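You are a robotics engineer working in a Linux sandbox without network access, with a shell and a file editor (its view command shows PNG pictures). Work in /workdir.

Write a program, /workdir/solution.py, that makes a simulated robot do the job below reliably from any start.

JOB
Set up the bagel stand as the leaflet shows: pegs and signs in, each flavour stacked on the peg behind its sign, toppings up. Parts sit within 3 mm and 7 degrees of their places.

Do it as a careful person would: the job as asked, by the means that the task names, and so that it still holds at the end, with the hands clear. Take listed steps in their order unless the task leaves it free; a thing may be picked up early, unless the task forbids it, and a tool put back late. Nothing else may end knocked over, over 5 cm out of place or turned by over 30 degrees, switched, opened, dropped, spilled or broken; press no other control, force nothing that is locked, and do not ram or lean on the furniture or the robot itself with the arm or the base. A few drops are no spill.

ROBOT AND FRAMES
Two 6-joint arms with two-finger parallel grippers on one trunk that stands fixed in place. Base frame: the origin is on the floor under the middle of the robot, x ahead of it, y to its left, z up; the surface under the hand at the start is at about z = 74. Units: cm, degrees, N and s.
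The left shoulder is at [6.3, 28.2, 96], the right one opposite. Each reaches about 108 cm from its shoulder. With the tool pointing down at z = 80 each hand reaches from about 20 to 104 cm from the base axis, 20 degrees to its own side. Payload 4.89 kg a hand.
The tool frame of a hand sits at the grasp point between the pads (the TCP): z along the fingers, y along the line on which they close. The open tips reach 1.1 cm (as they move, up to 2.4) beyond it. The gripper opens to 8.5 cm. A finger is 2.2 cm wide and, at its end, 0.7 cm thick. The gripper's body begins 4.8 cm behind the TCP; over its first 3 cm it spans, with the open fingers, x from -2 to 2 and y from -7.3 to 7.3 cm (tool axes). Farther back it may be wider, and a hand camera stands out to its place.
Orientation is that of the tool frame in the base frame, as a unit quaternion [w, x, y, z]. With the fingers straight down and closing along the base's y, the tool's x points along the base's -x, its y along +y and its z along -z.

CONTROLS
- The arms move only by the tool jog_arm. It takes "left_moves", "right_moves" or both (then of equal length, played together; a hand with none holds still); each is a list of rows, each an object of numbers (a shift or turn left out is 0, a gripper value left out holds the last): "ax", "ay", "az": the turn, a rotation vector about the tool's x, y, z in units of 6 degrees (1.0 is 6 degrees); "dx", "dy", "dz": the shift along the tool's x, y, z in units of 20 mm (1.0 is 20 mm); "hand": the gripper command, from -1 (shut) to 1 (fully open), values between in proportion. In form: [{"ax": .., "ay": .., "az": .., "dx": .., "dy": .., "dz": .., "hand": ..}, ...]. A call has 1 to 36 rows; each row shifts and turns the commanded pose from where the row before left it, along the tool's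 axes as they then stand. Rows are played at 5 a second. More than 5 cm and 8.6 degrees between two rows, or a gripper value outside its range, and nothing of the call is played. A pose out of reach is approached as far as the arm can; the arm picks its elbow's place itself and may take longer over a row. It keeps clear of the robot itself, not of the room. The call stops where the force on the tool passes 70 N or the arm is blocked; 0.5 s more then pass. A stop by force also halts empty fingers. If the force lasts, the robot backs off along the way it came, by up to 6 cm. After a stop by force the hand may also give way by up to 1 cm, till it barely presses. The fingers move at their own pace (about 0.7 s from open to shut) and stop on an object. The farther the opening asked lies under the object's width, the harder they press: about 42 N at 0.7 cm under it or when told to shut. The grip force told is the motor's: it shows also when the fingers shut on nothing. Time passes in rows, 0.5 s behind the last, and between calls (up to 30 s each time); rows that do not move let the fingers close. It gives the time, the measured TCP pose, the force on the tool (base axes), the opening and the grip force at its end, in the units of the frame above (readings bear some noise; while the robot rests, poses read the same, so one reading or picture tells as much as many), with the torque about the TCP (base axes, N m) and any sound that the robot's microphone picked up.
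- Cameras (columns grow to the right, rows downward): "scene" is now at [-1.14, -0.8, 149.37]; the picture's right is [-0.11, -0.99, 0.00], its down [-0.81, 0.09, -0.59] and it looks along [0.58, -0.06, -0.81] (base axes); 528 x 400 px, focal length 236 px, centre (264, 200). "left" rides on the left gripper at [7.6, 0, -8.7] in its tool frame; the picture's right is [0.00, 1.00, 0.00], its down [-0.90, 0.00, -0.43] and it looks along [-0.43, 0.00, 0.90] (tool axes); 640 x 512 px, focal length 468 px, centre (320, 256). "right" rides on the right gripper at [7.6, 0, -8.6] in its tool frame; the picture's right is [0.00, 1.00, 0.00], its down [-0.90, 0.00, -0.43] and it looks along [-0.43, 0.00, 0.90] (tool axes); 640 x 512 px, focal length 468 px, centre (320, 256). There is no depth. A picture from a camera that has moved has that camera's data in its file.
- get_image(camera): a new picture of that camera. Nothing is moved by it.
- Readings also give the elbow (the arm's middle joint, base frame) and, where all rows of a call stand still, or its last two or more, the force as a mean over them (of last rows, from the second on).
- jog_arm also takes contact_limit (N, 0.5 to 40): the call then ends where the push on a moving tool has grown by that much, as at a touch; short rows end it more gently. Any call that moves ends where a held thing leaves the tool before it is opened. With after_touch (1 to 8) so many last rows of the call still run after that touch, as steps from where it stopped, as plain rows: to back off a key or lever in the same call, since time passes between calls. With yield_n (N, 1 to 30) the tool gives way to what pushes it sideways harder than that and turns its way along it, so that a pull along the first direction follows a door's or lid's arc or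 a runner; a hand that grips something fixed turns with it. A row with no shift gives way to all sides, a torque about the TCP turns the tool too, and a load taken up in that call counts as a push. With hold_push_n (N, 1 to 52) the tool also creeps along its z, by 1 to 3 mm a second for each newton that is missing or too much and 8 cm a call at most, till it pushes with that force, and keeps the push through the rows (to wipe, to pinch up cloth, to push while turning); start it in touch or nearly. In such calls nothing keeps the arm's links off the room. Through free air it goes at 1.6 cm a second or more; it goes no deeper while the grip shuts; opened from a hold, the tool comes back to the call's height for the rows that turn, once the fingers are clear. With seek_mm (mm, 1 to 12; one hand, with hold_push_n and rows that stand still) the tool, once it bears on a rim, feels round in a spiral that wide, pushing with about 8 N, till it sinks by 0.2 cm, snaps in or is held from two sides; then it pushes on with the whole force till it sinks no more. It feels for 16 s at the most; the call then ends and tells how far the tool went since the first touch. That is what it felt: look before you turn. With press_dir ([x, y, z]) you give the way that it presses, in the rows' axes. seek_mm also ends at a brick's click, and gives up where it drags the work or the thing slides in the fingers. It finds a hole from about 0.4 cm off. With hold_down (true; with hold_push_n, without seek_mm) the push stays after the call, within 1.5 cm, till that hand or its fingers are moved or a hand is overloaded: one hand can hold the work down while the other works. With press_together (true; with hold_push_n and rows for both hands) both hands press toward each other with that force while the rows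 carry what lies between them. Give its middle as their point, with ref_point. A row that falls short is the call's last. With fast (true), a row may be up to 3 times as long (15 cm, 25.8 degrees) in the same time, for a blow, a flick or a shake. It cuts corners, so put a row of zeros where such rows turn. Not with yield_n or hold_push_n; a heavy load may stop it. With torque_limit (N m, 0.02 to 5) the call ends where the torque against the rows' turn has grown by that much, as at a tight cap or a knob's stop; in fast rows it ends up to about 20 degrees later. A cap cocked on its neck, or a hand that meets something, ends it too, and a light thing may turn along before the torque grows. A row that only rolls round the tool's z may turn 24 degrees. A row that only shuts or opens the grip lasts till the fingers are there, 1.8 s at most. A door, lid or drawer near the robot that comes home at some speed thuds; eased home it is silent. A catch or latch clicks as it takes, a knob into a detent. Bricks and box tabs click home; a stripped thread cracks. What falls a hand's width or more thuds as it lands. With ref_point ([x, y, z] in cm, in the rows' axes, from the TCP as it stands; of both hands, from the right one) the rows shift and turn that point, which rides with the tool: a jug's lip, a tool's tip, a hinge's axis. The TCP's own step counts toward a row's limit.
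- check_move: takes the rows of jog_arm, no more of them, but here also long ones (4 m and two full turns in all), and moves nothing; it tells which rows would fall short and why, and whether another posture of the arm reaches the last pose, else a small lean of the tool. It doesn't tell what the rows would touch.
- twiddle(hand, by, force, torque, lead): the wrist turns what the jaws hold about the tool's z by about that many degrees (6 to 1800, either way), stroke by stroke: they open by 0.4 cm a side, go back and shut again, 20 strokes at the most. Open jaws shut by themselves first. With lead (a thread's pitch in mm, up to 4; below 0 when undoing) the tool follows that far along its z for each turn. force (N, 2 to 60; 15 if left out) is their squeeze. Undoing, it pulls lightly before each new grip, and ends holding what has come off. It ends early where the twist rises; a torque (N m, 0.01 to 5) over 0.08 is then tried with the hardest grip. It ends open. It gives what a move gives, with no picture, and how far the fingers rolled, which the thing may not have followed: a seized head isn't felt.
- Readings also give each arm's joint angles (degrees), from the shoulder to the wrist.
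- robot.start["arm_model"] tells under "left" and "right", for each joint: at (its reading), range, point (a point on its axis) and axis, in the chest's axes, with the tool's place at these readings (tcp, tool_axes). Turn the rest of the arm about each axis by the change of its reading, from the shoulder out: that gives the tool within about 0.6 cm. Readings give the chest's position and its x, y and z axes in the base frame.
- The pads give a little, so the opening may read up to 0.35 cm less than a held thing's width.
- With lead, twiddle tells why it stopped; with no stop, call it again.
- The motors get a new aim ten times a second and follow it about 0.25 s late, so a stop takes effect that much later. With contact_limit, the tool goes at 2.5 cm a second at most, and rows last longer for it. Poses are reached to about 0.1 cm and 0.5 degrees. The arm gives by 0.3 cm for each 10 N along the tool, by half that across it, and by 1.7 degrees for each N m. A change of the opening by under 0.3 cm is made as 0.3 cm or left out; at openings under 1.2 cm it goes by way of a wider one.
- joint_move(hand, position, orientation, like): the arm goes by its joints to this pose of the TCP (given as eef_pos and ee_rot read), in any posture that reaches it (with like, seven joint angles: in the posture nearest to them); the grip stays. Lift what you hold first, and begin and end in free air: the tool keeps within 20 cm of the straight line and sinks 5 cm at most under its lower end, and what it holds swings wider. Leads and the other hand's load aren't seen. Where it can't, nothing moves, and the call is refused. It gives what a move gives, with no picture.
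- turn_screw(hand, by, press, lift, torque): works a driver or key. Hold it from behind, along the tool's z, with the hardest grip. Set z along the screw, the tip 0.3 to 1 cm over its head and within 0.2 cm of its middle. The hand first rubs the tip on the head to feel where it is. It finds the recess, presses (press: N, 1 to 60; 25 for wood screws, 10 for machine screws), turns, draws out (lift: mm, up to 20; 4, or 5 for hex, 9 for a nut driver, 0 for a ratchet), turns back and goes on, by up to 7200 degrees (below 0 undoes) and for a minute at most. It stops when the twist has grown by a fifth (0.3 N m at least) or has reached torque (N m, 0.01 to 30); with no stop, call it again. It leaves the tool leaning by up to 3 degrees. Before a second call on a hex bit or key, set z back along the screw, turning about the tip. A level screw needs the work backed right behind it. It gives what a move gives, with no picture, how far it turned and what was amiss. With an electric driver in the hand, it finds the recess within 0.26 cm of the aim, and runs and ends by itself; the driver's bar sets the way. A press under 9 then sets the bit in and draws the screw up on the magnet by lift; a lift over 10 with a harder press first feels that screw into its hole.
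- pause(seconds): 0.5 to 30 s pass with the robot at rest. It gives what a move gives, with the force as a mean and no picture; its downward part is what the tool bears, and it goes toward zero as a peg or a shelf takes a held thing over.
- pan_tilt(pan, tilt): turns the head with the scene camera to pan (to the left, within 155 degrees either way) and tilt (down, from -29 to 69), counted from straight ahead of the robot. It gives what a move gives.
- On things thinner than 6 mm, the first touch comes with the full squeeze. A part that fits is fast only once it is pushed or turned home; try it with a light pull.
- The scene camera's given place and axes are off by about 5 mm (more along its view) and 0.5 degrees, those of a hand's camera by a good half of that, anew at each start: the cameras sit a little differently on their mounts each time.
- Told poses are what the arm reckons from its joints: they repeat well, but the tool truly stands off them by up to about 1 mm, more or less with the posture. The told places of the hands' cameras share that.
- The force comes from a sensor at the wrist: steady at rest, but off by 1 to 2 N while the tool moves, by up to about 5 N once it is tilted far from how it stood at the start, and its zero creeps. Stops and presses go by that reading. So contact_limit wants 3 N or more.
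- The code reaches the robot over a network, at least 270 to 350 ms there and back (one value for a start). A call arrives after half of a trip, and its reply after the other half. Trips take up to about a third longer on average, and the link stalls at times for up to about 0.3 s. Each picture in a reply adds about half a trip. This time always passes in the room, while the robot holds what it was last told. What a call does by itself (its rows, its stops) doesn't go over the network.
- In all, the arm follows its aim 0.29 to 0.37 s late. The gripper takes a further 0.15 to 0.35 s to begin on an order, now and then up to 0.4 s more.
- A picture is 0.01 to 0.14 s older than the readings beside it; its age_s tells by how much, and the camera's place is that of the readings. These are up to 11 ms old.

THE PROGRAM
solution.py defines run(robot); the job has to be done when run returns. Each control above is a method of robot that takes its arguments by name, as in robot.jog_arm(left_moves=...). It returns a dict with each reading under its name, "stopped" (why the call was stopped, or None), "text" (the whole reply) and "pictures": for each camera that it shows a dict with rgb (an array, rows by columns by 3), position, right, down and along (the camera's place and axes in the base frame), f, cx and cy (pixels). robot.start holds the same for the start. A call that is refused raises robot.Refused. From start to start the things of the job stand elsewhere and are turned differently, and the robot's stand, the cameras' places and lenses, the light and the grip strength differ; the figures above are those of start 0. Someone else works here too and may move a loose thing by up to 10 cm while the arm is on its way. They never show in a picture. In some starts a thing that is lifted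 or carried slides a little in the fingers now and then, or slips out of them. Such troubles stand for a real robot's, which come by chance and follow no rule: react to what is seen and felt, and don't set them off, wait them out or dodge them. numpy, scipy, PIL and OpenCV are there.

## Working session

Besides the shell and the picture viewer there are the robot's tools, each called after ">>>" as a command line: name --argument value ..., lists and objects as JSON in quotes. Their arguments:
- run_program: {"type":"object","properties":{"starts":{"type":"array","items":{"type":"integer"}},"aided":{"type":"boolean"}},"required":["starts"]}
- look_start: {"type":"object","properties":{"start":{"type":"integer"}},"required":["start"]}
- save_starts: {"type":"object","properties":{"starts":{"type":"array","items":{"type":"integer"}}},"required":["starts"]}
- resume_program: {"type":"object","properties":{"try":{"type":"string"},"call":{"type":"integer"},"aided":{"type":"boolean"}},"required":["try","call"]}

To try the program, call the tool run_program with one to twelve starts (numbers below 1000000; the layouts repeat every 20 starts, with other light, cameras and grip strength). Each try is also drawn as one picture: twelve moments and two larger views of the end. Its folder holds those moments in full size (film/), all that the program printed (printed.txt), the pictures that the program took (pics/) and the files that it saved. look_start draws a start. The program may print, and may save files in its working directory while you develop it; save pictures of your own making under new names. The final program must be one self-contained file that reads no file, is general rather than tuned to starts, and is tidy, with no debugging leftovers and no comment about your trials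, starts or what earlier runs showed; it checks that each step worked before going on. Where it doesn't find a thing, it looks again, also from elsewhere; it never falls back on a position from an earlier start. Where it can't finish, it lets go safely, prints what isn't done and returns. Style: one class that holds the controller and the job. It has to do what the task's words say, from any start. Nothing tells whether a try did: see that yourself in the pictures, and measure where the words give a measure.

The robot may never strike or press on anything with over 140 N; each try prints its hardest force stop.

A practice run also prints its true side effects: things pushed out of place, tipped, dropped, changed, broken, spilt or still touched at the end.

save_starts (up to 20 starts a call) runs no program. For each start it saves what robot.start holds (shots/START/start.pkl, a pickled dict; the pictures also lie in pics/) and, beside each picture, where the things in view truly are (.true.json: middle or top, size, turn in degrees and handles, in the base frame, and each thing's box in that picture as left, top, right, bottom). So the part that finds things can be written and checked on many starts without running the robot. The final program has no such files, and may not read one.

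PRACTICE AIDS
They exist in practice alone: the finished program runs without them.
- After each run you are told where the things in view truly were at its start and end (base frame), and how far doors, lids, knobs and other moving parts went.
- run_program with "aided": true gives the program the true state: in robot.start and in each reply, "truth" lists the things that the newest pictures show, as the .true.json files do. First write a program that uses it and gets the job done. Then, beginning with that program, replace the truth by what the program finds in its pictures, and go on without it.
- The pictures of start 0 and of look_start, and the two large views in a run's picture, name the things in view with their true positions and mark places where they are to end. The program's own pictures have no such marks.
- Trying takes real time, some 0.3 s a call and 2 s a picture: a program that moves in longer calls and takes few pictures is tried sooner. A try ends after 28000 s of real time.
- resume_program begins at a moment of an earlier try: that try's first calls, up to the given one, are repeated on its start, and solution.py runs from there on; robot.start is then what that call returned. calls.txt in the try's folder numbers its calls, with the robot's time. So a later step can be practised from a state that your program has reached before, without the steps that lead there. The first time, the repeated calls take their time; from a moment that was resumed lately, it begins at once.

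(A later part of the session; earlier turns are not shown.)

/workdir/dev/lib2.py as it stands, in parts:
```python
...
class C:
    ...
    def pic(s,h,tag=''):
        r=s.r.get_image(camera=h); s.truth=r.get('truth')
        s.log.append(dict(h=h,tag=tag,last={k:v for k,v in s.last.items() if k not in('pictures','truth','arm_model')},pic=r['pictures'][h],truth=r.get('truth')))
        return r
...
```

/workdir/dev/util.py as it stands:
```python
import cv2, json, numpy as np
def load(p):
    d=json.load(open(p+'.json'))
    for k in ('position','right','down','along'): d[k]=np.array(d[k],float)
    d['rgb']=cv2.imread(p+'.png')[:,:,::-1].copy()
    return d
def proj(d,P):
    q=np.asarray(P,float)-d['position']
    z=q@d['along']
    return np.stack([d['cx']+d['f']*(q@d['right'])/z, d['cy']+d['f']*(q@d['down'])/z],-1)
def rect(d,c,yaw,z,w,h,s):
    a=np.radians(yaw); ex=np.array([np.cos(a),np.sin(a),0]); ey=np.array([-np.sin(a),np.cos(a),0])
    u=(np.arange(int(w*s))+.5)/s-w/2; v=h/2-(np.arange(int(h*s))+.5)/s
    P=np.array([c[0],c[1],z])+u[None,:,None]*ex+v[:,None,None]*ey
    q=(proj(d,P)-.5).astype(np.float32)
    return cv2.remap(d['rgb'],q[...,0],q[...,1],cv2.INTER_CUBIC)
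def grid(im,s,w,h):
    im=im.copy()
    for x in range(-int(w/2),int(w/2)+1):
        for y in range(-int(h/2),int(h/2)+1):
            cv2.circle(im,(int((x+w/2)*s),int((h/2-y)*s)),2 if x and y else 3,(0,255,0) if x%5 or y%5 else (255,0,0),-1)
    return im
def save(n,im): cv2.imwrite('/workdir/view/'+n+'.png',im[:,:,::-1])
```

```bash
cd /workdir; python3 -c "
import pickle,numpy as np
np.set_printoptions(suppress=True,precision=2,linewidth=200)
s=pickle.load(open('shots/0/start.pkl','rb'))
for h in ('right','left'):
  m=s['arm_model'][h]
  for k,v in m.items():
    if isinstance(v,list) and isinstance(v[0],dict):
        for j in v: print(j)
    else: print(k,v)
print([ (pickle.load(open(f'shots/{i}/start.pkl','rb'))['chest position']) for i in range(0,20,3)])
L=pickle.load(open('runs/013_start0/log.pkl','rb'))
print(L[-1]['truth'][-2:]); print(L[-1]['last']['text'])
"
cat > dev/r1.py <<'E'
import pickle,numpy as np,cv2
from util import *
L=pickle.load(open('../runs/013_start0/log.pkl','rb'))
ims=[]
for i,c,yaw,z in ((14,[63.5,-4.6],-86,75.8),(1,[57.1,-33.7],12,75.2),(2,[82,-3.5],-86,74)):
    p=L[i]['pic']
    for k in ('position','right','down','along'): p[k]=np.array(p[k])
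    w,h,s=(32,20,16) if z>74 else (48,30,32/3)
    ims.append(grid(rect(p,c,yaw,z,w,h,s),s,w,h)[:320,:512])
save('r',np.hstack(ims))
E
cd dev; python3 r1.py
```

```text
at [-4.17, 13.62, 0.0, 87.05, 100.68, 90.01, -4.13]
range [[-170.0, 170.0], [-95.0, 112.0], [0.0, 0.0], [2.0, 164.0], [-66.0, 273.0], [-170.0, 170.0], [-175.0, 175.0]]
point [[6.0, -42.0, 0.0], [7.0, -28.24, 0.0], [7.0, -28.24, 0.0], [16.03, -42.03, 41.31], [54.45, -44.83, 34.05], [55.37, -32.16, 34.05], [65.35, -32.89, 24.05]]
axis [[0.0, 0.0, 1.0], [0.0727, 0.9974, 0.0], [0.0, 0.0, 0.0], [0.0727, 0.9974, 0.0], [-0.0727, -0.9974, 0.0], [-0.9974, 0.0727, -0.0003], [0.0003, -0.0001, -1.0]]
slides [False, False, False, False, False, False, False]
tcp [65.35, -32.89, 9.85]
tool_axes [[-1.0, 0.0006, -0.0003], [0.0006, 1.0, -0.0001], [0.0003, -0.0001, -1.0]]
at [-1.42, 3.76, 0.0, 95.35, 99.13, 89.96, -1.35]
range [[-170.0, 170.0], [-95.0, 112.0], [0.0, 0.0], [2.0, 164.0], [-66.0, 273.0], [-170.0, 170.0], [-175.0, 175.0]]
point [[6.0, 42.0, 0.0], [6.34, 28.2, 0.0], [6.34, 28.2, 0.0], [8.81, 41.37, 42.41], [47.5, 42.33, 36.2], [47.81, 29.63, 36.2], [57.81, 29.87, 26.2]]
axis [[0.0, 0.0, -1.0], [-0.0247, 0.9997, 0.0], [0.0, 0.0, 0.0], [-0.0247, 0.9997, 0.0], [0.0247, -0.9997, 0.0], [0.9997, 0.0247, 0.0003], [-0.0003, 0.0006, 1.0]]
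slides [False, False, False, False, False, False, False]
tcp [57.82, 29.86, 12.0]
tool_axes [[-1.0, -0.0011, -0.0003], [-0.0011, 1.0, -0.0006], [0.0003, -0.0006, -1.0]]
[[-0.01, -0.01, 96.01], [-0.0, -0.01, 96.01], [0.01, -0.01, 96.0], [0.0, 0.01, 96.0], [-0.01, -0.0, 96.0], [-0.0, -0.01, 96.0], [-0.01, -0.01, 96.0]]
[{'name': 'beetroot bagel', 'centre': [47.2, 19.2, 75.4], 'size': [5.3, 5.6, 2.0], 'yaw': -36.0, 'tilt': 0, 'foot_top_z': [74.4, 76.4]}, {'name': 'beetroot bagel', 'centre': [32.8, -11.1, 75.0], 'size': [5.3, 5.6, 2.0], 'yaw': 44.0, 'tilt': 0, 'foot_top_z': [74.0, 76.0]}]
clock: 184.6
left_eef_pos: [44.99, 47.94, 107.96]
left_ee_rot: [0.001, 0.0, 1.0, 0.0]
left_ft_force: [-0.7, 0.5, -0.2]
left_torque: [-0.08, -0.09, 0.0]
left_grip_width: 8.52
left_finger_force: 0.0
left_joint angles: [-28.6, -16.2, 0.0, 113.1, 97.0, 90.0, -28.5]
left_elbow: [-4.11, 35.72, 136.8]
right_eef_pos: [31.45, -14.84, 90.71]
right_ee_rot: [-0.004, -0.574, 0.819, -0.003]
right_ft_force: [-0.8, 1.6, 0.2]
right_torque: [-0.21, -0.08, 0.01]
right_grip_width: 8.52
right_finger_force: 0.0
right_joint angles: [26.1, -9.2, 0.0, 135.1, 125.5, 90.4, -44.0]
right_elbow: [-0.4, -44.4, 138.0]
right joints allow a turn about the tool's z of: [220.0, -130.0]
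chest position: [-0.01, -0.01, 96.01]
chest axes: [[1.0, 0.0, 0.0], [0.0, 1.0, 0.0], [0.0, 0.0, 1.0]]
head pan, tilt: [-6.1, 54.2]
```

View /workdir/view/r.png

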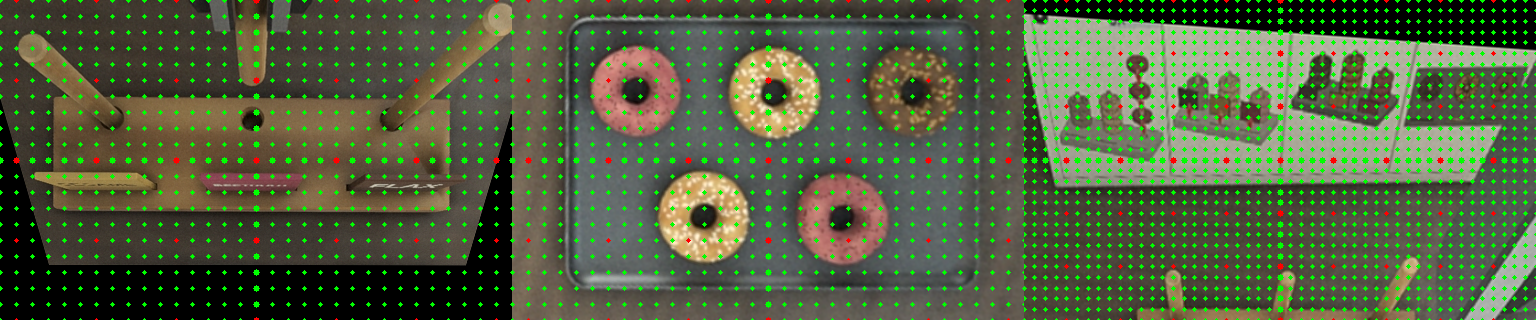

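```bash
mkdir -p /workdir/src; cd /workdir/src; cat > a_head.py <<'E'
"""Sets up the bagel stand: pegs first, then the three stacks, then the signs.

Lengths are in cm and angles in degrees. A pose is a pair (position, rotation matrix).
"""
import itertools
from types import SimpleNamespace as Record

import cv2
import numpy as np
from scipy.ndimage import gaussian_filter1d
from scipy.spatial.transform import Rotation

X, Y, Z = np.eye(3)
DOWN = np.diag([-1.0, 1.0, -1.0])
SHOULDERS = {'left': np.array([6.3, 28.2]), 'right': np.array([6.3, -28.2])}
TABLE = 74.0

# Form, size and colour of every kind of thing. A colour is (warmth, pinkness, lightness):
# OPPONENT applied to the logarithms of red, green and blue, with the marble as white.
OPPONENT = np.array([[1, 0, -1], [1 / 2, -1, 1 / 2], [1 / 3, 1 / 3, 1 / 3]], np.float32)
KINDS = {
    'base': ('box', (26.0, 11.6, 2.6), (0.0, 0.0, 5.1)),
    'rack': ('box', (25.4, 7.4, 1.8), (0.68, -0.05, 4.7)),
    'tray': ('box', (26.0, 17.0, 1.2), (-0.12, 0.0, 4.55)),
    'leaflet': ('box', (40.0, 0.4, 28.0), (0.1, -0.03, 5.0)),
    'long peg': ('peg', (1.2, 1.2, 11.2), (0.58, -0.06, 4.75)),
    'short peg': ('peg', (1.2, 1.2, 9.2), (0.58, -0.06, 4.75)),
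    'flax bagel': ('bagel', (5.6, 5.6, 2.0), (0.51, 0.0, 4.35)),
    'sesame bagel': ('bagel', (5.6, 5.6, 2.0), (0.64, -0.09, 5.0)),
    'beetroot bagel': ('bagel', (5.6, 5.6, 2.0), (0.46, 0.24, 4.85)),
    'flax sign': ('sign', (5.6, 0.4, 4.6), (0.47, 0.05, 4.25)),
    'sesame sign': ('sign', (5.6, 0.4, 4.6), (0.69, -0.17, 4.95)),
    'beetroot sign': ('sign', (5.6, 0.4, 4.6), (0.53, 0.41, 4.5)),
}

# The base's frame has its origin in the middle of the slab and its slots toward -y.
PITCH, SOCKET_Y, SLOT_Y, BASE_TOP, HOLE_DEPTH = 8.8, 2.0, -4.4, 1.3, 1.6
RACK_PITCH, RACK_ROW, RACK_FLOOR = 9.0, 2.2, -0.3
LEAFLET_LEAN = 15.0

# The leaflet: from left to right, each peg with its flavour and the number of bagels.
COLUMNS = (('short peg', 'flax', 3), ('long peg', 'sesame', 4), ('short peg', 'beetroot', 3))


class BagelStand:
    """Controls the robot and does the job."""

    def __init__(self, robot):
        self.robot = robot
        self.reply = robot.start
        self.random = np.random.default_rng(0)
        self.contours = {kind: self.contour(*KINDS[kind][:2]) for kind in KINDS}
        self.marks = self.contour('marks', None)
        self.arms = {hand: Record(offset=np.zeros(3), camera_shift=np.zeros(3), camera_turn=np.eye(3),
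                                  white=np.zeros(3), calibrated=False) for hand in SHOULDERS}
        for hand, arm in self.arms.items():
            arm.aim = self.pose(hand)
        self.things = []

    # ------------------------------------------------------------------ geometry

    @staticmethod
    def turn(vector):
        """Rotation matrix of a rotation vector in degrees."""
        return Rotation.from_rotvec(vector, degrees=True).as_matrix()

    @staticmethod
    def angles(matrix):
        """Rotation vector, in degrees, of a rotation matrix."""
        return Rotation.from_matrix(matrix).as_rotvec(degrees=True)

    @staticmethod
    def chain(first, second):
        """The pose `second`, given in the frame `first`, in the frame that `first` is given in."""
        return first[0] + first[1] @ second[0], first[1] @ second[1]

    @staticmethod
    def invert(pose):
        return -pose[1].T @ pose[0], pose[1].T

    @staticmethod
    def thing(kind, pose):
        form, size, _ = KINDS[kind]
        return Record(kind=kind, form=form, size=np.array(size), pose=pose, seat=None)

    def tool(self, yaw, pitch=0.0):
        """Orientation of a hand that points down, turned by yaw and then pitched."""
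        return self.turn(yaw * Z) @ self.turn(pitch * Y) @ DOWN

    def pose(self, hand):
        w, x, y, z = self.reply[hand + '_ee_rot']
        position = np.array(self.reply[hand + '_eef_pos']) + self.arms[hand].offset
        return position, Rotation.from_quat([x, y, z, w]).as_matrix()

    @staticmethod
    def tip(opening):
        """How far the finger tips reach beyond the TCP."""
        return np.interp(opening, [0.0, 4.0, 5.3, 6.6, 8.5], [2.4, 2.2, 2.0, 1.7, 1.1])

E
cat > c_vision.py <<'E'
    # ------------------------------------------------------------------ seeing

    @staticmethod
    def contour(form, size):
        """Samples of the lines that can make up a form's silhouette.

        Each has a point, a tangent, an outward direction, the radius of the tube round the line
        and the least cosine between the outward direction and the silhouette's normal.
        """
        samples = []

        def circle(centre, radius, count, outward, tube, cosine):
            for angle in (np.arange(count) + 0.5) * 2 * np.pi / count:
                spoke = np.array([np.cos(angle), np.sin(angle), 0.0])
                samples.append((centre + radius * spoke, np.cross(Z, spoke),
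                                outward[0] * spoke + outward[1] * Z, tube, cosine))

        def line(centre, tangent, length, count, outward, tube, cosine):
            for share in (np.arange(count) + 0.5) / count - 0.5:
                samples.append((centre + share * length * tangent, tangent, outward, tube, cosine))

        half = np.sqrt(0.5)
        if form == 'bagel':
            ring = (size[0] - size[2]) / 2
            circle(0 * Z, ring, 32, (1, 0), size[2] / 2, 0.0)
            circle(0 * Z, ring, 10, (-1, 0), size[2] / 2, 0.0)
        elif form == 'peg':
            for side in (-1, 1):
                line(0 * Z, Z, size[2] - 0.4, 14, side * X, size[0] / 2, 0.0)
                circle(side * size[2] / 2 * Z, size[0] / 2 - 0.07, 10, (half, side * half), 0.0, half)
        elif form == 'marks':
            for column in (-1, 0, 1):
                socket, slot = (np.array([column * PITCH, y, BASE_TOP]) for y in (SOCKET_Y, SLOT_Y))
                circle(socket, 0.95, 20, (-1, 0), 0.0, 0.0)
                for side in (-1, 1):
                    line(slot + side * 0.24 * Y, X, 5.2, 9, -side * Y, 0.0, 0.0)
                    line(slot + side * 2.88 * X, Y, 0.2, 2, -side * X, 0.0, 0.0)
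        else:
            for axis, first, second in itertools.product(range(3), (-1, 1), (-1, 1)):
                outward = np.roll([0, first, second], axis)
                count = int(np.clip(size[axis] * 1.5, 1, 10))
                line(outward * size / 2, np.eye(3)[axis], 0.92 * size[axis], count, outward * half, 0.0, half)
        return [np.array(column, np.float32) for column in zip(*samples)]

    @staticmethod
    def silhouette(contour, pose, eye):
        """Points and outward normals of a contour seen from `eye`, and which of them are on the
        silhouette. The pose may hold many positions and rotations at once."""
        points, tangents, outward, tube, cosine = contour
        position, back = np.float32(pose[0])[..., None, :], np.float32(pose[1]).swapaxes(-1, -2)
        normals = np.cross(tangents, points - (np.float32(eye) - position) @ np.float32(pose[1]))
        normals /= np.sqrt(np.einsum('...i,...i', normals, normals))[..., None] + 1e-6
        facing = np.einsum('...i,...i', normals, outward)
        normals *= np.sign(facing)[..., None]
        return (points + tube[:, None] * normals) @ back + position, normals @ back, np.abs(facing) >= cosine

    def look(self, hand):
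        """Takes a picture with a hand's camera."""
        picture = self.robot.get_image(camera=hand)['pictures'][hand]
        logs = np.log(cv2.GaussianBlur(np.float32(picture['rgb']), (0, 0), 0.8) + 6)
        view = Record(hand=hand, colours=logs @ OPPONENT.T, focal=picture['f'],
                      centre=np.array([picture['cx'], picture['cy']]) - 0.5,
                      told=(np.array(picture['position']),
                            np.transpose([picture[axis] for axis in ('right', 'down', 'along')])))
        self.mount(view)
        view.fingers = np.zeros(logs.shape[:2], np.uint8)
        position, rotation = self.pose(hand)
        opening = self.reply[hand + '_grip_width']
        tip = self.tip(opening)
        finger = ((1.2, -0.1, 0.9, tip + 0.1), (1.2, -0.1, 1.7, tip - 2.2), (1.2, -0.1, 1.9, tip - 3.8))
        knuckle = ((1.4, 0.0, 2.4, tip - 3.6), (2.0, -1.2, 3.4, tip - 6.0), (2.0, -opening / 2, 3.4, -5.0))
        for side, piece in itertools.product((-1, 1), (finger, knuckle)):
            corners = [(face * x, side * (opening / 2 + y), z)
                       for x, inner, outer, z in piece for face in (-1, 1) for y in (inner, outer)]
            self.cover(view, view.fingers, position + corners @ rotation.T)
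        return view

    def mount(self, view):
        """Sets a view's camera pose from the told one and the arm's calibration."""
        arm = self.arms[view.hand]
        eye, view.axes = self.chain(view.told, (arm.camera_shift, arm.camera_turn))
        view.eye = eye + arm.offset

    @staticmethod
    def project(view, points):
        local = (points - np.float32(view.eye)) @ np.float32(view.axes)
        return np.float32(local[..., :2] / np.maximum(local[..., 2:], 0.5) * view.focal + view.centre)

    def sample(self, view, image, points):
        """Values of an image at points in space; NaN outside of the picture."""
        pixels = self.project(view, points)
        values = cv2.remap(image, pixels.reshape(-1, pixels.shape[-2], 2), None, cv2.INTER_LINEAR,
                           borderValue=(np.nan,) * 3)
        return values.reshape(pixels.shape[:-1] + image.shape[2:])

    def cover(self, view, mask, points):
        cv2.fillConvexPoly(mask, cv2.convexHull(np.int32(np.round(self.project(view, points)))), 1)

    def unlikeness(self, view, kind, hidden=()):
        """How far each pixel is from a kind's colour; NaN on the fingers and on hidden things."""
        spread = (0.10, 0.045, 0.25 if kind in ('base', 'tray', 'leaflet') else 0.45)
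        scaled = (view.colours - np.float32(self.arms[view.hand].white + KINDS[kind][2])) / np.float32(spread)
        distance = np.minimum(np.sqrt(np.einsum('...i,...i', scaled, scaled)), 8)
        mask = view.fingers.copy()
        for thing in hidden:
            points, normals, on = self.silhouette(self.contours[thing.kind], thing.pose, view.eye)
            self.cover(view, mask, (points + 0.25 * normals)[on])
        distance[mask > 0] = np.nan
        return distance

    def rate(self, contour, pose, views, maps, margin):
        """Share of the silhouette that has the right colour inside and another one outside."""
        total = seen = possible = 0
        for view, distance in zip(views, maps):
            points, normals, on = self.silhouette(contour, pose, view.eye)
            inner, outer = (self.sample(view, distance, points + side * normals) for side in (-margin, margin))
            match = np.clip((outer - inner) / 1.2, 0, 1) * np.clip((3.4 - inner) / 1.4, 0, 1)
            visible = on & np.isfinite(match)
            total += np.where(visible, match, 0).sum(-1)
            seen += visible.sum(-1)
            possible += on.sum(-1)
        return total / np.maximum(seen, 0.45 * possible)

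    def edges(self, contour, pose, view, distance, reach):
        """Looks across the silhouette for edges. Gives the points, their normals, how far out
        the edge lies from each, and the width of a pixel there."""
        points, normals, on = self.silhouette(contour, pose, view.eye)
        pixel = float(np.linalg.norm(pose[0] - view.eye)) / view.focal
        reach = np.clip(reach / pixel, 3, 30)
        steps = np.arange(-reach - 2.5, reach + 3, 0.5)
        across = points[:, None] + normals[:, None] * (steps * pixel)[:, None]
        profiles = self.sample(view, distance, across)
        slope = np.nan_to_num(gaussian_filter1d(profiles, 2.2, axis=1, order=1, truncate=2.3)) * 2
        inside = np.nan_to_num(np.roll(profiles, 5, axis=1), nan=8)
        strength = slope * np.clip((4.2 - inside) / 2, 0, 1) * np.exp(-0.5 * (steps / reach) ** 2)
        row, best = np.arange(len(points)), strength[:, 5:-5].argmax(1) + 5
        for _ in range(2):
            best = np.clip(best + slope[row[:, None], best[:, None] + [-1, 0, 1]].argmax(1) - 1, 1, len(steps) - 2)
        before, peak, after = (slope[row, best + shift] for shift in (-1, 0, 1))
        found = on & (peak > 0.2) & (before > 0) & (after > 0) & (inside[row, best] < 4.2)
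        fine = np.clip(0.5 * (before - after) / np.minimum(before - 2 * peak + after, -1e-6), -1, 1)
        return points[found], normals[found], ((steps[best] + 0.5 * fine) * pixel)[found], pixel

    @staticmethod
    def solve(slopes, misses, noise, prior, state):
        """Robust least-squares step for a state that has a zero-mean prior."""
        step = np.zeros(len(state))
        for widen in (4, 2, 1, 1):
            weight = 0.25 / (noise ** 2 + ((misses - slopes @ step) / widen) ** 2) / widen ** 2
            weight /= 1 + ((misses - slopes @ step) / (3 * widen * noise)) ** 2
            step = np.linalg.solve(slopes.T * weight @ slopes + np.diag(prior ** -2),
                                   slopes.T * weight @ misses - state * prior ** -2)
        return step

    def fit(self, contour, pose, views, maps, freedom, reach=0.7, frame=np.eye(3)):
        """Moves a pose till its silhouette lies on the edges in the views. `freedom` is how far it
        is expected to shift along and turn about each axis of `frame`."""
        state, fitted = np.zeros(6), pose
        for share in (1, 0.7, 0.45, 0.25, 0.15):
            slopes, misses, noise = [], [], []
            for view, distance in zip(views, maps):
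                points, normals, miss, pixel = self.edges(contour, fitted, view, distance, reach * share)
                lever = np.radians(np.cross(points - fitted[0], normals))
                slopes.append(np.hstack([normals @ frame, lever @ frame]))
                misses.append(miss)
                noise.append(np.full(len(miss), 0.6 * pixel + 0.02 + 0.1 * reach * share))
            state += self.solve(np.vstack(slopes), np.hstack(misses), np.hstack(noise),
                                np.maximum(freedom, 1e-3), state)
            fitted = pose[0] + frame @ state[:3], self.turn(frame @ state[3:]) @ pose[1]
        return fitted

    def guesses(self, kind, view, distance, count, tumbled):
        """Random resting poses of a kind that put it on pixels of its colour."""
        rows, columns = np.nonzero(distance < 1.8)
        chosen = self.random.integers(len(rows), size=count)
        rays = np.c_[(np.c_[columns[chosen], rows[chosen]] - view.centre) / view.focal, np.ones(count)] @ view.axes.T
        rotations = self.turn(self.random.uniform(0, 360, (count, 1)) * Z)
        level = np.full(count, TABLE + (0.4 if KINDS[kind][0] == 'bagel' and not tumbled else 0.0))
        if kind == 'leaflet':
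            rotations = rotations @ self.turn(-LEAFLET_LEAN * X)
        if tumbled:
            leans = self.random.normal(0, 25, (count, 3)) * (self.random.random((count, 1)) < 0.4)
            sides = Rotation.create_group('O').as_matrix()[self.random.integers(24, size=count)]
            rotations = rotations @ self.turn(leans) @ sides
            level += self.random.choice([0.0, 0.0, 0.0, 0.5, 1.5, 2.6, 2.6], count)
        size = np.array(KINDS[kind][1])
        spots = np.einsum('nij,nj->ni', rotations, self.random.uniform(-0.45, 0.45, (count, 3)) * size)
        heights = level + np.abs(rotations[:, 2]) @ size / 2 + spots[:, 2]
        return view.eye + rays * ((heights - view.eye[2]) / rays[:, 2])[:, None] - spots, rotations

    def detect(self, kind, views, hidden=(), tumbled=False, near=None):
        """Finds things of a kind, standing as they should or `tumbled` anyhow, in the whole
        picture or `near` a point. Gives pairs of rating and pose, the best first."""
        contour, maps = self.contours[kind], [self.unlikeness(view, kind, hidden) for view in views]
        margin = {'box': 1.0, 'bagel': 0.5}.get(KINDS[kind][0], 0.4)
        seeds = [self.guesses(kind, view, distance, 2500, tumbled)
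                 for view, distance in zip(views, maps) if np.count_nonzero(distance < 1.8) > 20]
        if not seeds:
            return []
        positions, rotations = (np.concatenate(part) for part in zip(*seeds))
        if near is not None:
            closest = np.argsort(np.linalg.norm((positions - near)[:, :2], axis=1) > 7, kind='stable')[:4000]
            positions, rotations = positions[closest], rotations[closest]
        order = np.argsort(-self.rate(contour, (positions, rotations), views, maps, margin))
        cells = np.c_[positions[order] // 2.5, np.abs(rotations[order, 2]).argmax(1)]
        kept = order[np.sort(np.unique(cells, axis=0, return_index=True)[1])[:36]]
        positions, rotations = positions[kept], rotations[kept]
        free = np.array([1, 1, tumbled, tumbled, tumbled, 1])
        freedom = free * np.repeat([1.3 * margin, 12.0], 3)
        for scale in np.geomspace(1.3, 0.2, 10):
            steps = self.random.normal(size=(len(positions), 36, 6)) * freedom * scale
            steps[:, 0] = 0
            turns = self.turn(steps[..., 3:].reshape(-1, 3)).reshape(len(positions), -1, 3, 3)
            tried = positions[:, None] + steps[..., :3], turns @ rotations[:, None]
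            ratings = self.rate(contour, tried, views, maps, margin * (0.5 + 0.5 * scale))
            best = np.arange(len(positions)), ratings.argmax(1)
            positions, rotations, ratings = tried[0][best], tried[1][best], ratings[best]
        found = []
        for index in np.argsort(-ratings)[:12 if tumbled else 36]:
            pose = positions[index], rotations[index]
            if ratings[index] > 0.25 and (tumbled or all(np.linalg.norm(pose[0] - p[0]) > 3 for _, p in found)):
                pose = self.fit(contour, pose, views, maps, freedom, margin)
                found.append((float(self.rate(contour, pose, views, maps, max(0.2, margin * 0.6))), pose))
        return sorted(found, key=lambda pair: -pair[0])

    def calibrate(self, hand, views, base):
        """Fits a hand camera's place on its mount, together with the base's pose, to views of the
        base's sockets and slots. The first arm fixes the base; the second is shifted to agree."""
        arm, state = self.arms[hand], np.zeros(10)
        prior = np.array([0.4, 0.4, 0.6, 0.4, 0.4, 0.4, 2.0, 2.0, 0.5, 4.0])
        maps = [self.unlikeness(view, 'base') for view in views]
        pose = base.pose
        for reach in (1.0, 0.8, 0.6, 0.4, 0.25, 0.15, 0.1, 0.1):
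            slopes, misses, noise = [], [], []
            for view, distance in zip(views, maps):
                points, normals, miss, pixel = self.edges(self.marks, pose, view, distance, reach)
                swing = np.radians(np.cross(points - view.eye, normals))
                lever = np.radians(np.cross(points - pose[0], normals))
                slopes.append(np.hstack([-normals @ view.axes, -swing @ view.axes, normals, lever[:, 2:]]))
                misses.append(miss)
                noise.append(np.full(len(miss), 0.5 * pixel + 0.15 * reach))
            state += self.solve(np.vstack(slopes), np.hstack(misses), np.hstack(noise), prior, state)
            arm.camera_shift, arm.camera_turn = state[:3].copy(), self.turn(state[3:6])
            pose = base.pose[0] + state[6:9], self.turn(state[9] * Z) @ base.pose[1]
            for view in views:
                self.mount(view)
        rating = self.rate(self.marks, pose, views, maps, 0.15)
        spots = pose[0] + np.mgrid[-11:12:2, -2.5:0.5, BASE_TOP:2].reshape(3, -1).T @ pose[1].T
        arm.white = np.nanmedian([self.sample(view, view.colours, spots) for view in views], (0, 1)) * [1, 1, 0]
        return rating, pose

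E
cat > ../dev/vt.py <<'E'
import pickle,sys,time,numpy as np,cv2
np.set_printoptions(suppress=True,linewidth=200,precision=2)
import os
src=''.join(open('/workdir/src/'+f).read() for f in sorted(os.listdir('/workdir/src')) if f[0] in 'abcdefg' and f.endswith('.py'))
exec(compile(src,'stand','exec'),globals())
class Fake:
    def __init__(s,log): s.log=log; s.start=log[0]['last']
    def get_image(s,camera): return {'pictures':{camera:s.cur['pic']}}
def mk(run):
    log=pickle.load(open(f'/workdir/runs/{run}/log.pkl','rb')); S=BagelStand(Fake(log))
    def V(i):
        S.robot.cur=log[i]; S.reply=log[i]['last']; v=S.look(log[i]['h']); v.rgb=log[i]['pic']['rgb']; v.truth=log[i].get('truth'); v.i=i; return v
    return S,V,log
def yaw(R): return round(float(np.degrees(np.arctan2(R[1,0],R[0,0]))),1)
def draw(S,v,items,mask=True):
    im=v.rgb[:,:,::-1].copy()
    if mask: cv2.drawContours(im,cv2.findContours(v.fingers,cv2.RETR_LIST,cv2.CHAIN_APPROX_NONE)[0],-1,(255,0,0),1)
    for c,pose in items:
        P,N,on=S.silhouette(S.contours[c] if isinstance(c,str) else c,pose,v.eye)
        for u in S.project(v,P[on]): cv2.circle(im,(int(u[0]*8),int(u[1]*8)),12,(0,255,0),-1,cv2.LINE_AA,3)
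    im=cv2.rotate(im,cv2.ROTATE_180); cv2.putText(im,str(getattr(v,'i','')),(5,500),0,.8,(0,255,255),2); return im
def sheet(ims,sc=.62,name='s'):
    ims=[cv2.resize(i,None,fx=sc,fy=sc,interpolation=cv2.INTER_AREA) for i in ims]
    n=min(len(ims),max(1,int(1600/ims[0].shape[1])))
    while len(ims)%n: ims.append(ims[0]*0)
    cv2.imwrite(f'/workdir/view/{name}.png',np.vstack([np.hstack(ims[i:i+n]) for i in range(0,len(ims),n)]))
def calib(S,V,idx=(2,3,4,5,6,7),show=True):
    vs=[V(i) for i in idx]; t=time.time()
    f=S.detect('base',vs[:1]); pose=f[0][1]; best=[]
    for fl in (0,180):
        m=[S.unlikeness(vs[0],'base')]; p=S.fit(S.marks,(pose[0],S.turn(fl*Z)@pose[1]),vs[:1],m,np.array([1,1,0,0,0,3.]))
        best.append((float(S.rate(S.marks,p,vs[:1],m,.2)),p))
    best.sort(key=lambda a:-a[0]); base=S.thing('base',best[0][1]); r,pose=S.calibrate(vs[0].hand,vs[1:],base); a=S.arms[vs[0].hand]
    b=[t for t in vs[0].truth if 'base' in t['name']][0]
    if show: print([round(x[0],2) for x in f[:3]],[round(x[0],2) for x in best],'cal',round(float(r),2),pose[0]-b['centre'],yaw(pose[1]),b['yaw'],a.camera_shift,S.angles(a.camera_turn),a.white,round(time.time()-t,1))
    a.offset=np.array([0,0,75.3-pose[0][2]]); base.pose=(pose[0]+a.offset,pose[1]); return base
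E
cat > ../dev/t1.py <<'E'
from vt import *
ims=[]
for s in (0,5,9,12):
    S,V,log=mk(f'013_start{s}'); base=calib(S,V)
    for i in (1,2):
        v=V(i); items=[]; out=[]
        for k in ('rack','tray','leaflet','flax bagel','sesame bagel','beetroot bagel'):
            t=time.time(); f=S.detect(k,[v],[base]); out.append(f"{k[:4]} {[round(x[0],2) for x in f[:5]]} {time.time()-t:.1f}s")
            items+=[(k,p) for r,p in f if r>(.5 if k!='leaflet' else .3)]
        print('  ',' '.join(out))
        if i==2: ims.append(draw(S,v,items+[(S.marks,base.pose)]))
for i in (13,14,23,26): ims.append(draw(S,V(i),[(S.marks,base.pose)]))
sheet(ims)
E
cd ../dev; python3 t1.py
```

```text
[0.99, 0.73, 0.66] [0.98, 0.03] cal 1.0 [0.07 0.01 0.08] -83.8 -84.0 [-0.22 -0.17 -0.89] [ 0.01 -0.07 -0.15] [ 0.02 -0.03  0.  ] 0.3
   rack [0.94, 0.8, 0.63, 0.61, 0.55] 0.1s tray [0.89, 0.49, 0.49, 0.44, 0.44] 0.1s leaf [0.58, 0.42, 0.38, 0.32, 0.32] 0.1s flax [1.0, 0.68, 0.52, 0.49, 0.48] 0.1s sesa [0.93, 0.86, 0.72, 0.46, 0.4] 0.1s beet [1.0, 1.0, 0.4, 0.23] 0.1s
   rack [0.87, 0.54, 0.48, 0.47, 0.46] 0.1s tray [0.91, 0.86, 0.67, 0.62, 0.59] 0.1s leaf [0.64, 0.63, 0.55, 0.53, 0.52] 0.2s flax [1.0, 1.0, 1.0, 0.63, 0.59] 0.1s sesa [0.95, 0.91, 0.89, 0.84, 0.64] 0.1s beet [1.0, 1.0, 1.0, 0.39, 0.26] 0.1s
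[1.0, 0.54, 0.49] [1.0, 0.03] cal 1.0 [ 0.02 -0.    0.11] -92.8 -93.0 [-0.58  0.    0.08] [-0.04  0.32 -0.01] [ 0.1  -0.04  0.  ] 0.2
   rack [0.89, 0.55, 0.5, 0.5, 0.49] 0.2s tray [0.78, 0.5, 0.46, 0.45, 0.38] 0.2s leaf [0.53, 0.53, 0.49, 0.49, 0.48] 0.2s flax [0.99, 0.58, 0.51, 0.48, 0.46] 0.1s sesa [0.92, 0.82, 0.75, 0.4, 0.33] 0.1s beet [1.0, 1.0, 0.26, 0.21, 0.2] 0.1s
   rack [0.92, 0.65, 0.54, 0.54, 0.51] 0.2s tray [0.91, 0.66, 0.56, 0.53, 0.52] 0.2s leaf [0.58, 0.53, 0.52, 0.44, 0.42] 0.2s flax [1.0, 0.98, 0.98, 0.72, 0.5] 0.1s sesa [0.98, 0.95, 0.88, 0.64, 0.48] 0.1s beet [1.0, 0.58, 0.32, 0.13] 0.1s
[1.0, 0.87, 0.75] [1.0, 0.03] cal 1.0 [0.06 0.   0.12] -39.4 -39.0 [-0.21 -0.12 -0.25] [0.12 0.21 0.01] [-0.05 -0.05  0.  ] 0.2
   rack [0.96, 0.55, 0.55, 0.54, 0.54] 0.1s tray [0.99, 0.54, 0.5, 0.49, 0.48] 0.2s leaf [0.48, 0.42, 0.42, 0.42, 0.42] 0.2s flax [1.0, 0.69, 0.68, 0.46, 0.43] 0.1s sesa [0.83, 0.83, 0.72, 0.36, 0.36] 0.1s beet [1.0, 1.0, 0.15] 0.1s
   rack [0.93, 0.62, 0.6, 0.55, 0.5] 0.1s tray [0.85, 0.72, 0.67, 0.66, 0.65] 0.1s leaf [0.58, 0.48, 0.32, 0.32, 0.28] 0.2s flax [1.0, 0.99, 0.66, 0.64, 0.62] 0.1s sesa [0.99, 0.95, 0.93, 0.63, 0.61] 0.1s beet [1.0, 1.0, 0.99, 0.19, 0.14] 0.1s
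[1.0, 0.82, 0.74] [1.0, 0.02] cal 1.0 [ 0.1  -0.02  0.12] 52.5 53.0 [0.04 0.13 0.18] [ 0.19 -0.25 -0.08] [ 0.03 -0.02  0.  ] 0.2
   rack [0.91, 0.58, 0.53, 0.53, 0.49] 0.2s tray [0.95, 0.49, 0.49, 0.49, 0.48] 0.1s leaf [0.48, 0.48, 0.48, 0.48, 0.43] 0.1s flax [0.96, 0.7, 0.69, 0.68, 0.51] 0.1s sesa [0.94, 0.92, 0.71, 0.39, 0.39] 0.1s beet [1.0, 1.0, 0.64] 0.1s
   rack [0.95, 0.63, 0.58, 0.46, 0.44] 0.2s tray [0.73, 0.68, 0.64, 0.61, 0.6] 0.1s leaf [0.53, 0.42, 0.32, 0.32, 0.32] 0.1s flax [1.0, 1.0, 0.98, 0.84, 0.73] 0.1s sesa [0.95, 0.9, 0.87, 0.56, 0.5] 0.1s beet [1.0, 1.0, 0.37, 0.34, 0.22] 0.1s
```

View /workdir/view/s.png

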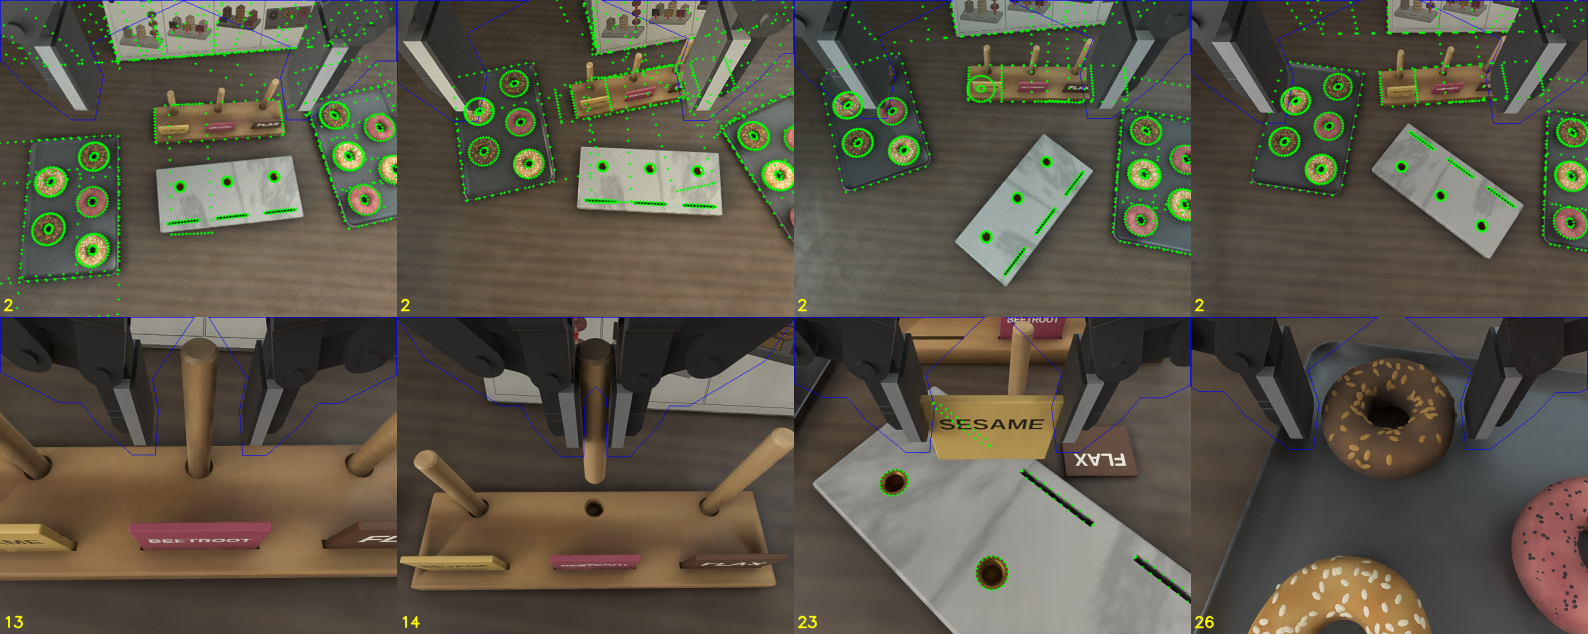

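```bash
cd /workdir/dev; cat > t2.py <<'E'
from vt import *
import json
# leaflet and rack in all start pictures
for s in range(20):
    st=pickle.load(open(f'../shots/{s}/start.pkl','rb')); log=[dict(h=h,last=st,pic=st['pictures'][h]) for h in('left','right')]
    S=BagelStand(Fake(log)); vs=[]
    for l in log: S.robot.cur=l; vs.append(S.look(l['h']))
    T=json.load(open(f'../shots/{s}/pics/000_scene.true.json'))['things']; sg=[t for t in T if t['name']=='beetroot sign'][0]; R=S.turn(sg['yaw']*Z); c=np.array(sg['centre'])+R@[0,2.2,0]
    b=[t for t in T if 'base' in t['name']][0]; base=S.thing('base',(np.array(b['centre']),S.turn(b['yaw']*Z)))
    f=S.detect('leaflet',vs,[base])
    if f:
        r,p=f[0]; foot=p[0]+p[1]@[0,0,-14]; print(s,round(r,2),R.T@(foot-c),round(yaw(p[1])-sg['yaw']),foot[:2],yaw(p[1]))
E
python3 t2.py
cat > t3.py <<'E'
from vt import *
for s in (0,5,9,12):
    S,V,log=mk(f'013_start{s}'); base=calib(S,V,show=False)
    T=log[2]['truth']; sg=[t for t in T if t['name']=='beetroot sign'][0]; R=S.turn(sg['yaw']*Z); c=np.array(sg['centre'])+R@[0,2.2,0]; c[2]=74.9
    vs=[V(i) for i in (8,9)]; m=[S.unlikeness(v,'rack') for v in vs]
    r,p=S.detect('rack',[V(2)],[base])[0]; p2=S.fit(S.contours['rack'],p,vs,m,np.array([1,1,0,0,0,3.]))
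    print(s,'rack',R.T@(p[0]-c),R.T@(p2[0]-c),yaw(p2[1])-sg['yaw'])
    for v,d in zip(vs,m):
        P,N,e,px=S.edges(S.contours['rack'],p2,v,d,.5); n=N@R; print('    ',[round(float(np.median(e[n[:,a]*k>.6])),2) for a in (0,1) for k in (-1,1) if (n[:,a]*k>.6).any()])
    tr=[t for l in log for t in l['truth'] if 'tray' in t['name'] and t['centre'][1]<0][0]; r,p=S.detect('tray',[V(1)],[base])[0]; print('  tray',p[0]-tr['centre'],yaw(p[1])-tr['yaw'])
    def test(name,idx,fr,near=None,noise=.3):
        vs=[V(i) for i in idx]; ts=[t for t in vs[-1].truth if t['name']==name]; t=min(ts,key=lambda t:np.linalg.norm(np.array(t['centre'])[:2]-S.pose('right')[0][:2]))
        p0=(np.array(t['centre'])+np.array([noise,-noise,0]),S.turn(t['yaw']*Z)); m=[S.unlikeness(v,name) for v in vs]
        p=S.fit(S.contours[name],p0,vs,m,np.array(fr,float)); print(f'  {name:14s}',idx,p[0]-t['centre'],S.angles(p[1]@S.turn(-t['yaw']*Z)).round(1),round(float(S.rate(S.contours[name],p,vs,m,.25)),2))
    test('short peg',[11],[.5,.5,.1,1,1,0]); test('short peg',[11,12],[.5,.5,.5,1,1,0]); test('short peg',[14],[.1,.1,.6,1,1,0],noise=.05);test('short peg',[15],[.1,.1,.6,1,1,0],noise=.05)
    for n,i in (('flax sign',16),('sesame sign',20)):
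        test(n,[i],[.5,.5,.1,1,1,2]); test(n,[i+2],[.2,.2,.6,2,2,1],noise=.1); test(n,[i+3],[.2,.2,.6,2,2,1],noise=.1)
    for i in (24,28):
        n=min([t for t in log[i]['truth'] if 'bagel' in t['name']],key=lambda t:np.linalg.norm(np.array(t['centre'])[:2]-log[i]['last']['right_eef_pos'][:2]))['name']
        test(n,[i],[.5,.5,.1,1,1,0]); test(n,[i,i+1],[.5,.5,.5,5,5,0]); test(n,[i+3],[.2,.2,.6,4,4,0],noise=.1)
E
python3 t3.py | head -42
```

```text
0 0.41 [-22.1    7.95  -2.85] 86 [69.98 17.95] 0.2
1 0.36 [-12.97   8.73  -2.85] 191 [74.83 13.47] 100.7
2 0.38 [ 9.77 -4.42 -2.85] 161 [ 60.57 -21.58] 64.9
3 0.29 [ -9.23 -30.41  -2.85] 166 [50.77 11.23] 55.3
4 0.44 [-1.64 10.23 -2.85] 11 [81.81  5.17] -82.8
5 0.35 [24.2  -0.38 -2.85] -99 [ 75.32 -32.4 ] -177.0
6 0.35 [-6.89  4.21 -2.85] 32 [69.48  6.59] -47.3
7 0.43 [-3.38 14.01 -2.85] 188 [81.98 -5.34] 91.7
8 0.3 [-14.05 -13.34  -2.85] 225 [71.74 16.42] 124.2
9 0.3 [ 4.34 14.76 -2.85] 187 [ 86.59 -12.44] 95.7
10 0.33 [ 9.1  14.69 -2.85] 178 [84.85 -7.23] 79.5
11 0.3 [ -7.6  -17.78  -2.85] 155 [46.24 -2.57] 59.9
12 0.33 [11.47 14.25 -2.85] 172 [ 86.71 -21.69] 86.5
13 0.32 [ 5.24 -9.63 -2.85] 162 [57.27 -4.11] 78.9
14 0.33 [-3.62 -8.81 -2.85] 163 [61.85 -5.46] 85.6
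15 0.43 [ 4.06 10.97 -2.85] -6 [78.88 -5.61] -86.1
16 0.34 [ 6.69  6.88 -2.85] 192 [ 63.99 -10.79] 87.8
17 0.34 [ 1.9  -8.66 -2.85] 173 [58.28 -0.24] 87.2
18 0.36 [ 0.06  8.1  -2.85] 183 [85.7  -3.46] 92.7
19 0.48 [-5.33 15.99 -2.85] 186 [80.74 -2.13] 93.1
0 rack [-0.26  0.04  0.  ] [0.04 0.18 0.  ] 180.3
     [0.26, -0.01, -0.01, -0.23]
     [0.13, 0.07, -0.05, -0.22]Traceback (most recent call last):
  File "/workdir/dev/t3.py", line 10, in <module>
    tr=[t for l in log for t in l['truth'] if 'tray' in t['name'] and t['centre'][1]<0][0]; r,p=S.detect('tray',[V(1)],[base])[0]; print('  tray',p[0]-tr['centre'],yaw(p[1])-tr['yaw'])
       ~~~~~~~~~~~~~~~~~~~~~~~~~~~~~~~~~~~~~~~~~~~~~~~~~~~~~~~~~~~~~~~~~~~~~~~~~~~~~~~~^^^
IndexError: list index out of range
```

```bash
cd /workdir/dev; cat > t2.py <<'E'
from vt import *
import json,util
ims=[]
for s in range(20):
    T=json.load(open(f'../shots/{s}/pics/000_scene.true.json'))['things']; sg=[t for t in T if t['name']=='beetroot sign'][0]; R=Rotation.from_euler('z',sg['yaw'],degrees=True).as_matrix(); c=np.array(sg['centre'])+R@[0,2.2,0]
    im=util.rect(util.load(f'../shots/{s}/pics/000_scene'),c+R@[0,14,0],sg['yaw'],74,80,50,4)
    cv2.rectangle(im,(160-26*4,0),(160+26*4,100+2*4),(0,255,0),1); ims.append(im)
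util.save('r',np.vstack([np.hstack(ims[i:i+5]) for i in range(0,20,5)]))
E
python3 t2.py; sed -i "s/^    tr=.*/    r,p=S.detect('tray',[V(1)],[base])[0]; print('  tray',p[0],yaw(p[1]))/" t3.py; python3 t3.py | cut -c1-110 > /tmp/o; head -39 /tmp/o; grep -E "tray|rack" /tmp/o | tail -4
```

```text
0 rack [-0.26  0.04  0.  ] [0.04 0.18 0.  ] 180.3
     [0.26, -0.01, -0.01, -0.23]
     [0.13, 0.07, -0.05, -0.22]
  tray [ 57.11 -33.81  74.6 ] 12.1
  short peg      [11] [ 0.21  0.03 -0.  ] [0.2 0.  0. ] 0.61
  short peg      [11, 12] [ 0.24  0.04 -0.13] [0.2 0.  0. ] 0.62
  short peg      [14] [ 0.04 -0.01 -0.08] [0.2 0.1 0. ] 0.76
  short peg      [15] [ 0.04  0.01 -0.1 ] [0.3 0.1 0. ] 0.76
  flax sign      [16] [ 0.04  0.01 -0.  ] [-0.  -0.   0.1] 0.55
  flax sign      [18] [ 0.15 -0.03 -0.15] [-0.1 -0.2  0.1] 0.97
  flax sign      [19] [ 0.01 -0.06  0.01] [-0.1 -0.2  0.1] 1.0
  sesame sign    [20] [0.08 0.01 0.01] [ 0.1 -0.  -0.2] 0.67
  sesame sign    [22] [ 0.01  0.02 -0.06] [0.2 0.1 0. ] 1.0
  sesame sign    [23] [ 0.04 -0.02 -0.07] [-0.  -0.3  0. ] 0.99
  flax bagel     [24] [ 0.04 -0.03  0.02] [ 0.  -0.2  0. ] 0.91
  flax bagel     [24, 25] [ 0.01 -0.04  0.05] [ 0.6 -2.   0. ] 0.88
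  flax bagel     [27] [ 0.08 -0.02 -0.03] [ 0.8 -1.2 -0. ] 0.72
  beetroot bagel [28] [0.11 0.03 0.03] [-0.  -0.2 -0. ] 1.0
  beetroot bagel [28, 29] [0.05 0.02 0.13] [-0.3 -3.1  0. ] 0.99
  beetroot bagel [31] [ 0.06 -0.03  0.08] [ 0.1 -1.9  0. ] 0.92
5 rack [-0.34  0.08 -0.  ] [ 0.2   0.17 -0.  ] 0.4000000000000057
     [0.12, -0.0, 0.03, -0.23]
     [-0.02, 0.01, -0.09, -0.18]
  tray [ 54.35 -38.52  74.6 ] 25.9
  short peg      [11] [0.15 0.   0.  ] [0.1 0.1 0. ] 0.61
  short peg      [11, 12] [ 0.16 -0.04 -0.04] [ 0.1  0.1 -0. ] 0.61
  short peg      [14] [ 0.04 -0.06 -0.23] [-0.   0.1  0. ] 0.7
  short peg      [15] [ 0.05 -0.07 -0.12] [-0.   0.1  0. ] 0.7
  flax sign      [16] [ 0.   -0.05  0.  ] [-0.  -0.1  0.3] 0.57
  flax sign      [18] [ 0.12 -0.08 -0.12] [ 0.2 -1.4  0. ] 0.98
  flax sign      [19] [ 0.06 -0.06  0.04] [-0.   0.   0.1] 0.97
  sesame sign    [20] [ 0.03 -0.08  0.01] [-0.  -0.   0.1] 0.66
  sesame sign    [22] [0.03 0.01 0.02] [ 0.1 -0.2  0.1] 1.0
  sesame sign    [23] [ 0.07 -0.05  0.06] [ 0.3 -0.4 -0. ] 1.0
  flax bagel     [24] [ 0.03 -0.09  0.03] [ 0.  -0.2  0. ] 0.93
  flax bagel     [24, 25] [-0.01 -0.09  0.11] [ 0.2 -1.5  0. ] 0.9
  flax bagel     [27] [ 0.   -0.04  0.04] [ 0.2 -1.3  0. ] 0.78
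  beetroot bagel [28] [-0.05 -0.03  0.03] [-0.  -0.2  0. ] 1.0
  beetroot bagel [28, 29] [-0.13 -0.03  0.27] [-0.3 -1.2 -0. ] 0.98
9 rack [-0.21  0.11 -0.  ] [0.11 0.12 0.  ] 180.5
  tray [ 51.89 -32.32  74.6 ] -9.9
12 rack [-0.31  0.17 -0.  ] [0.07 0.23 0.  ] 0.5999999999999943
  tray [ 51.87 -38.14  74.6 ] 170.3
```

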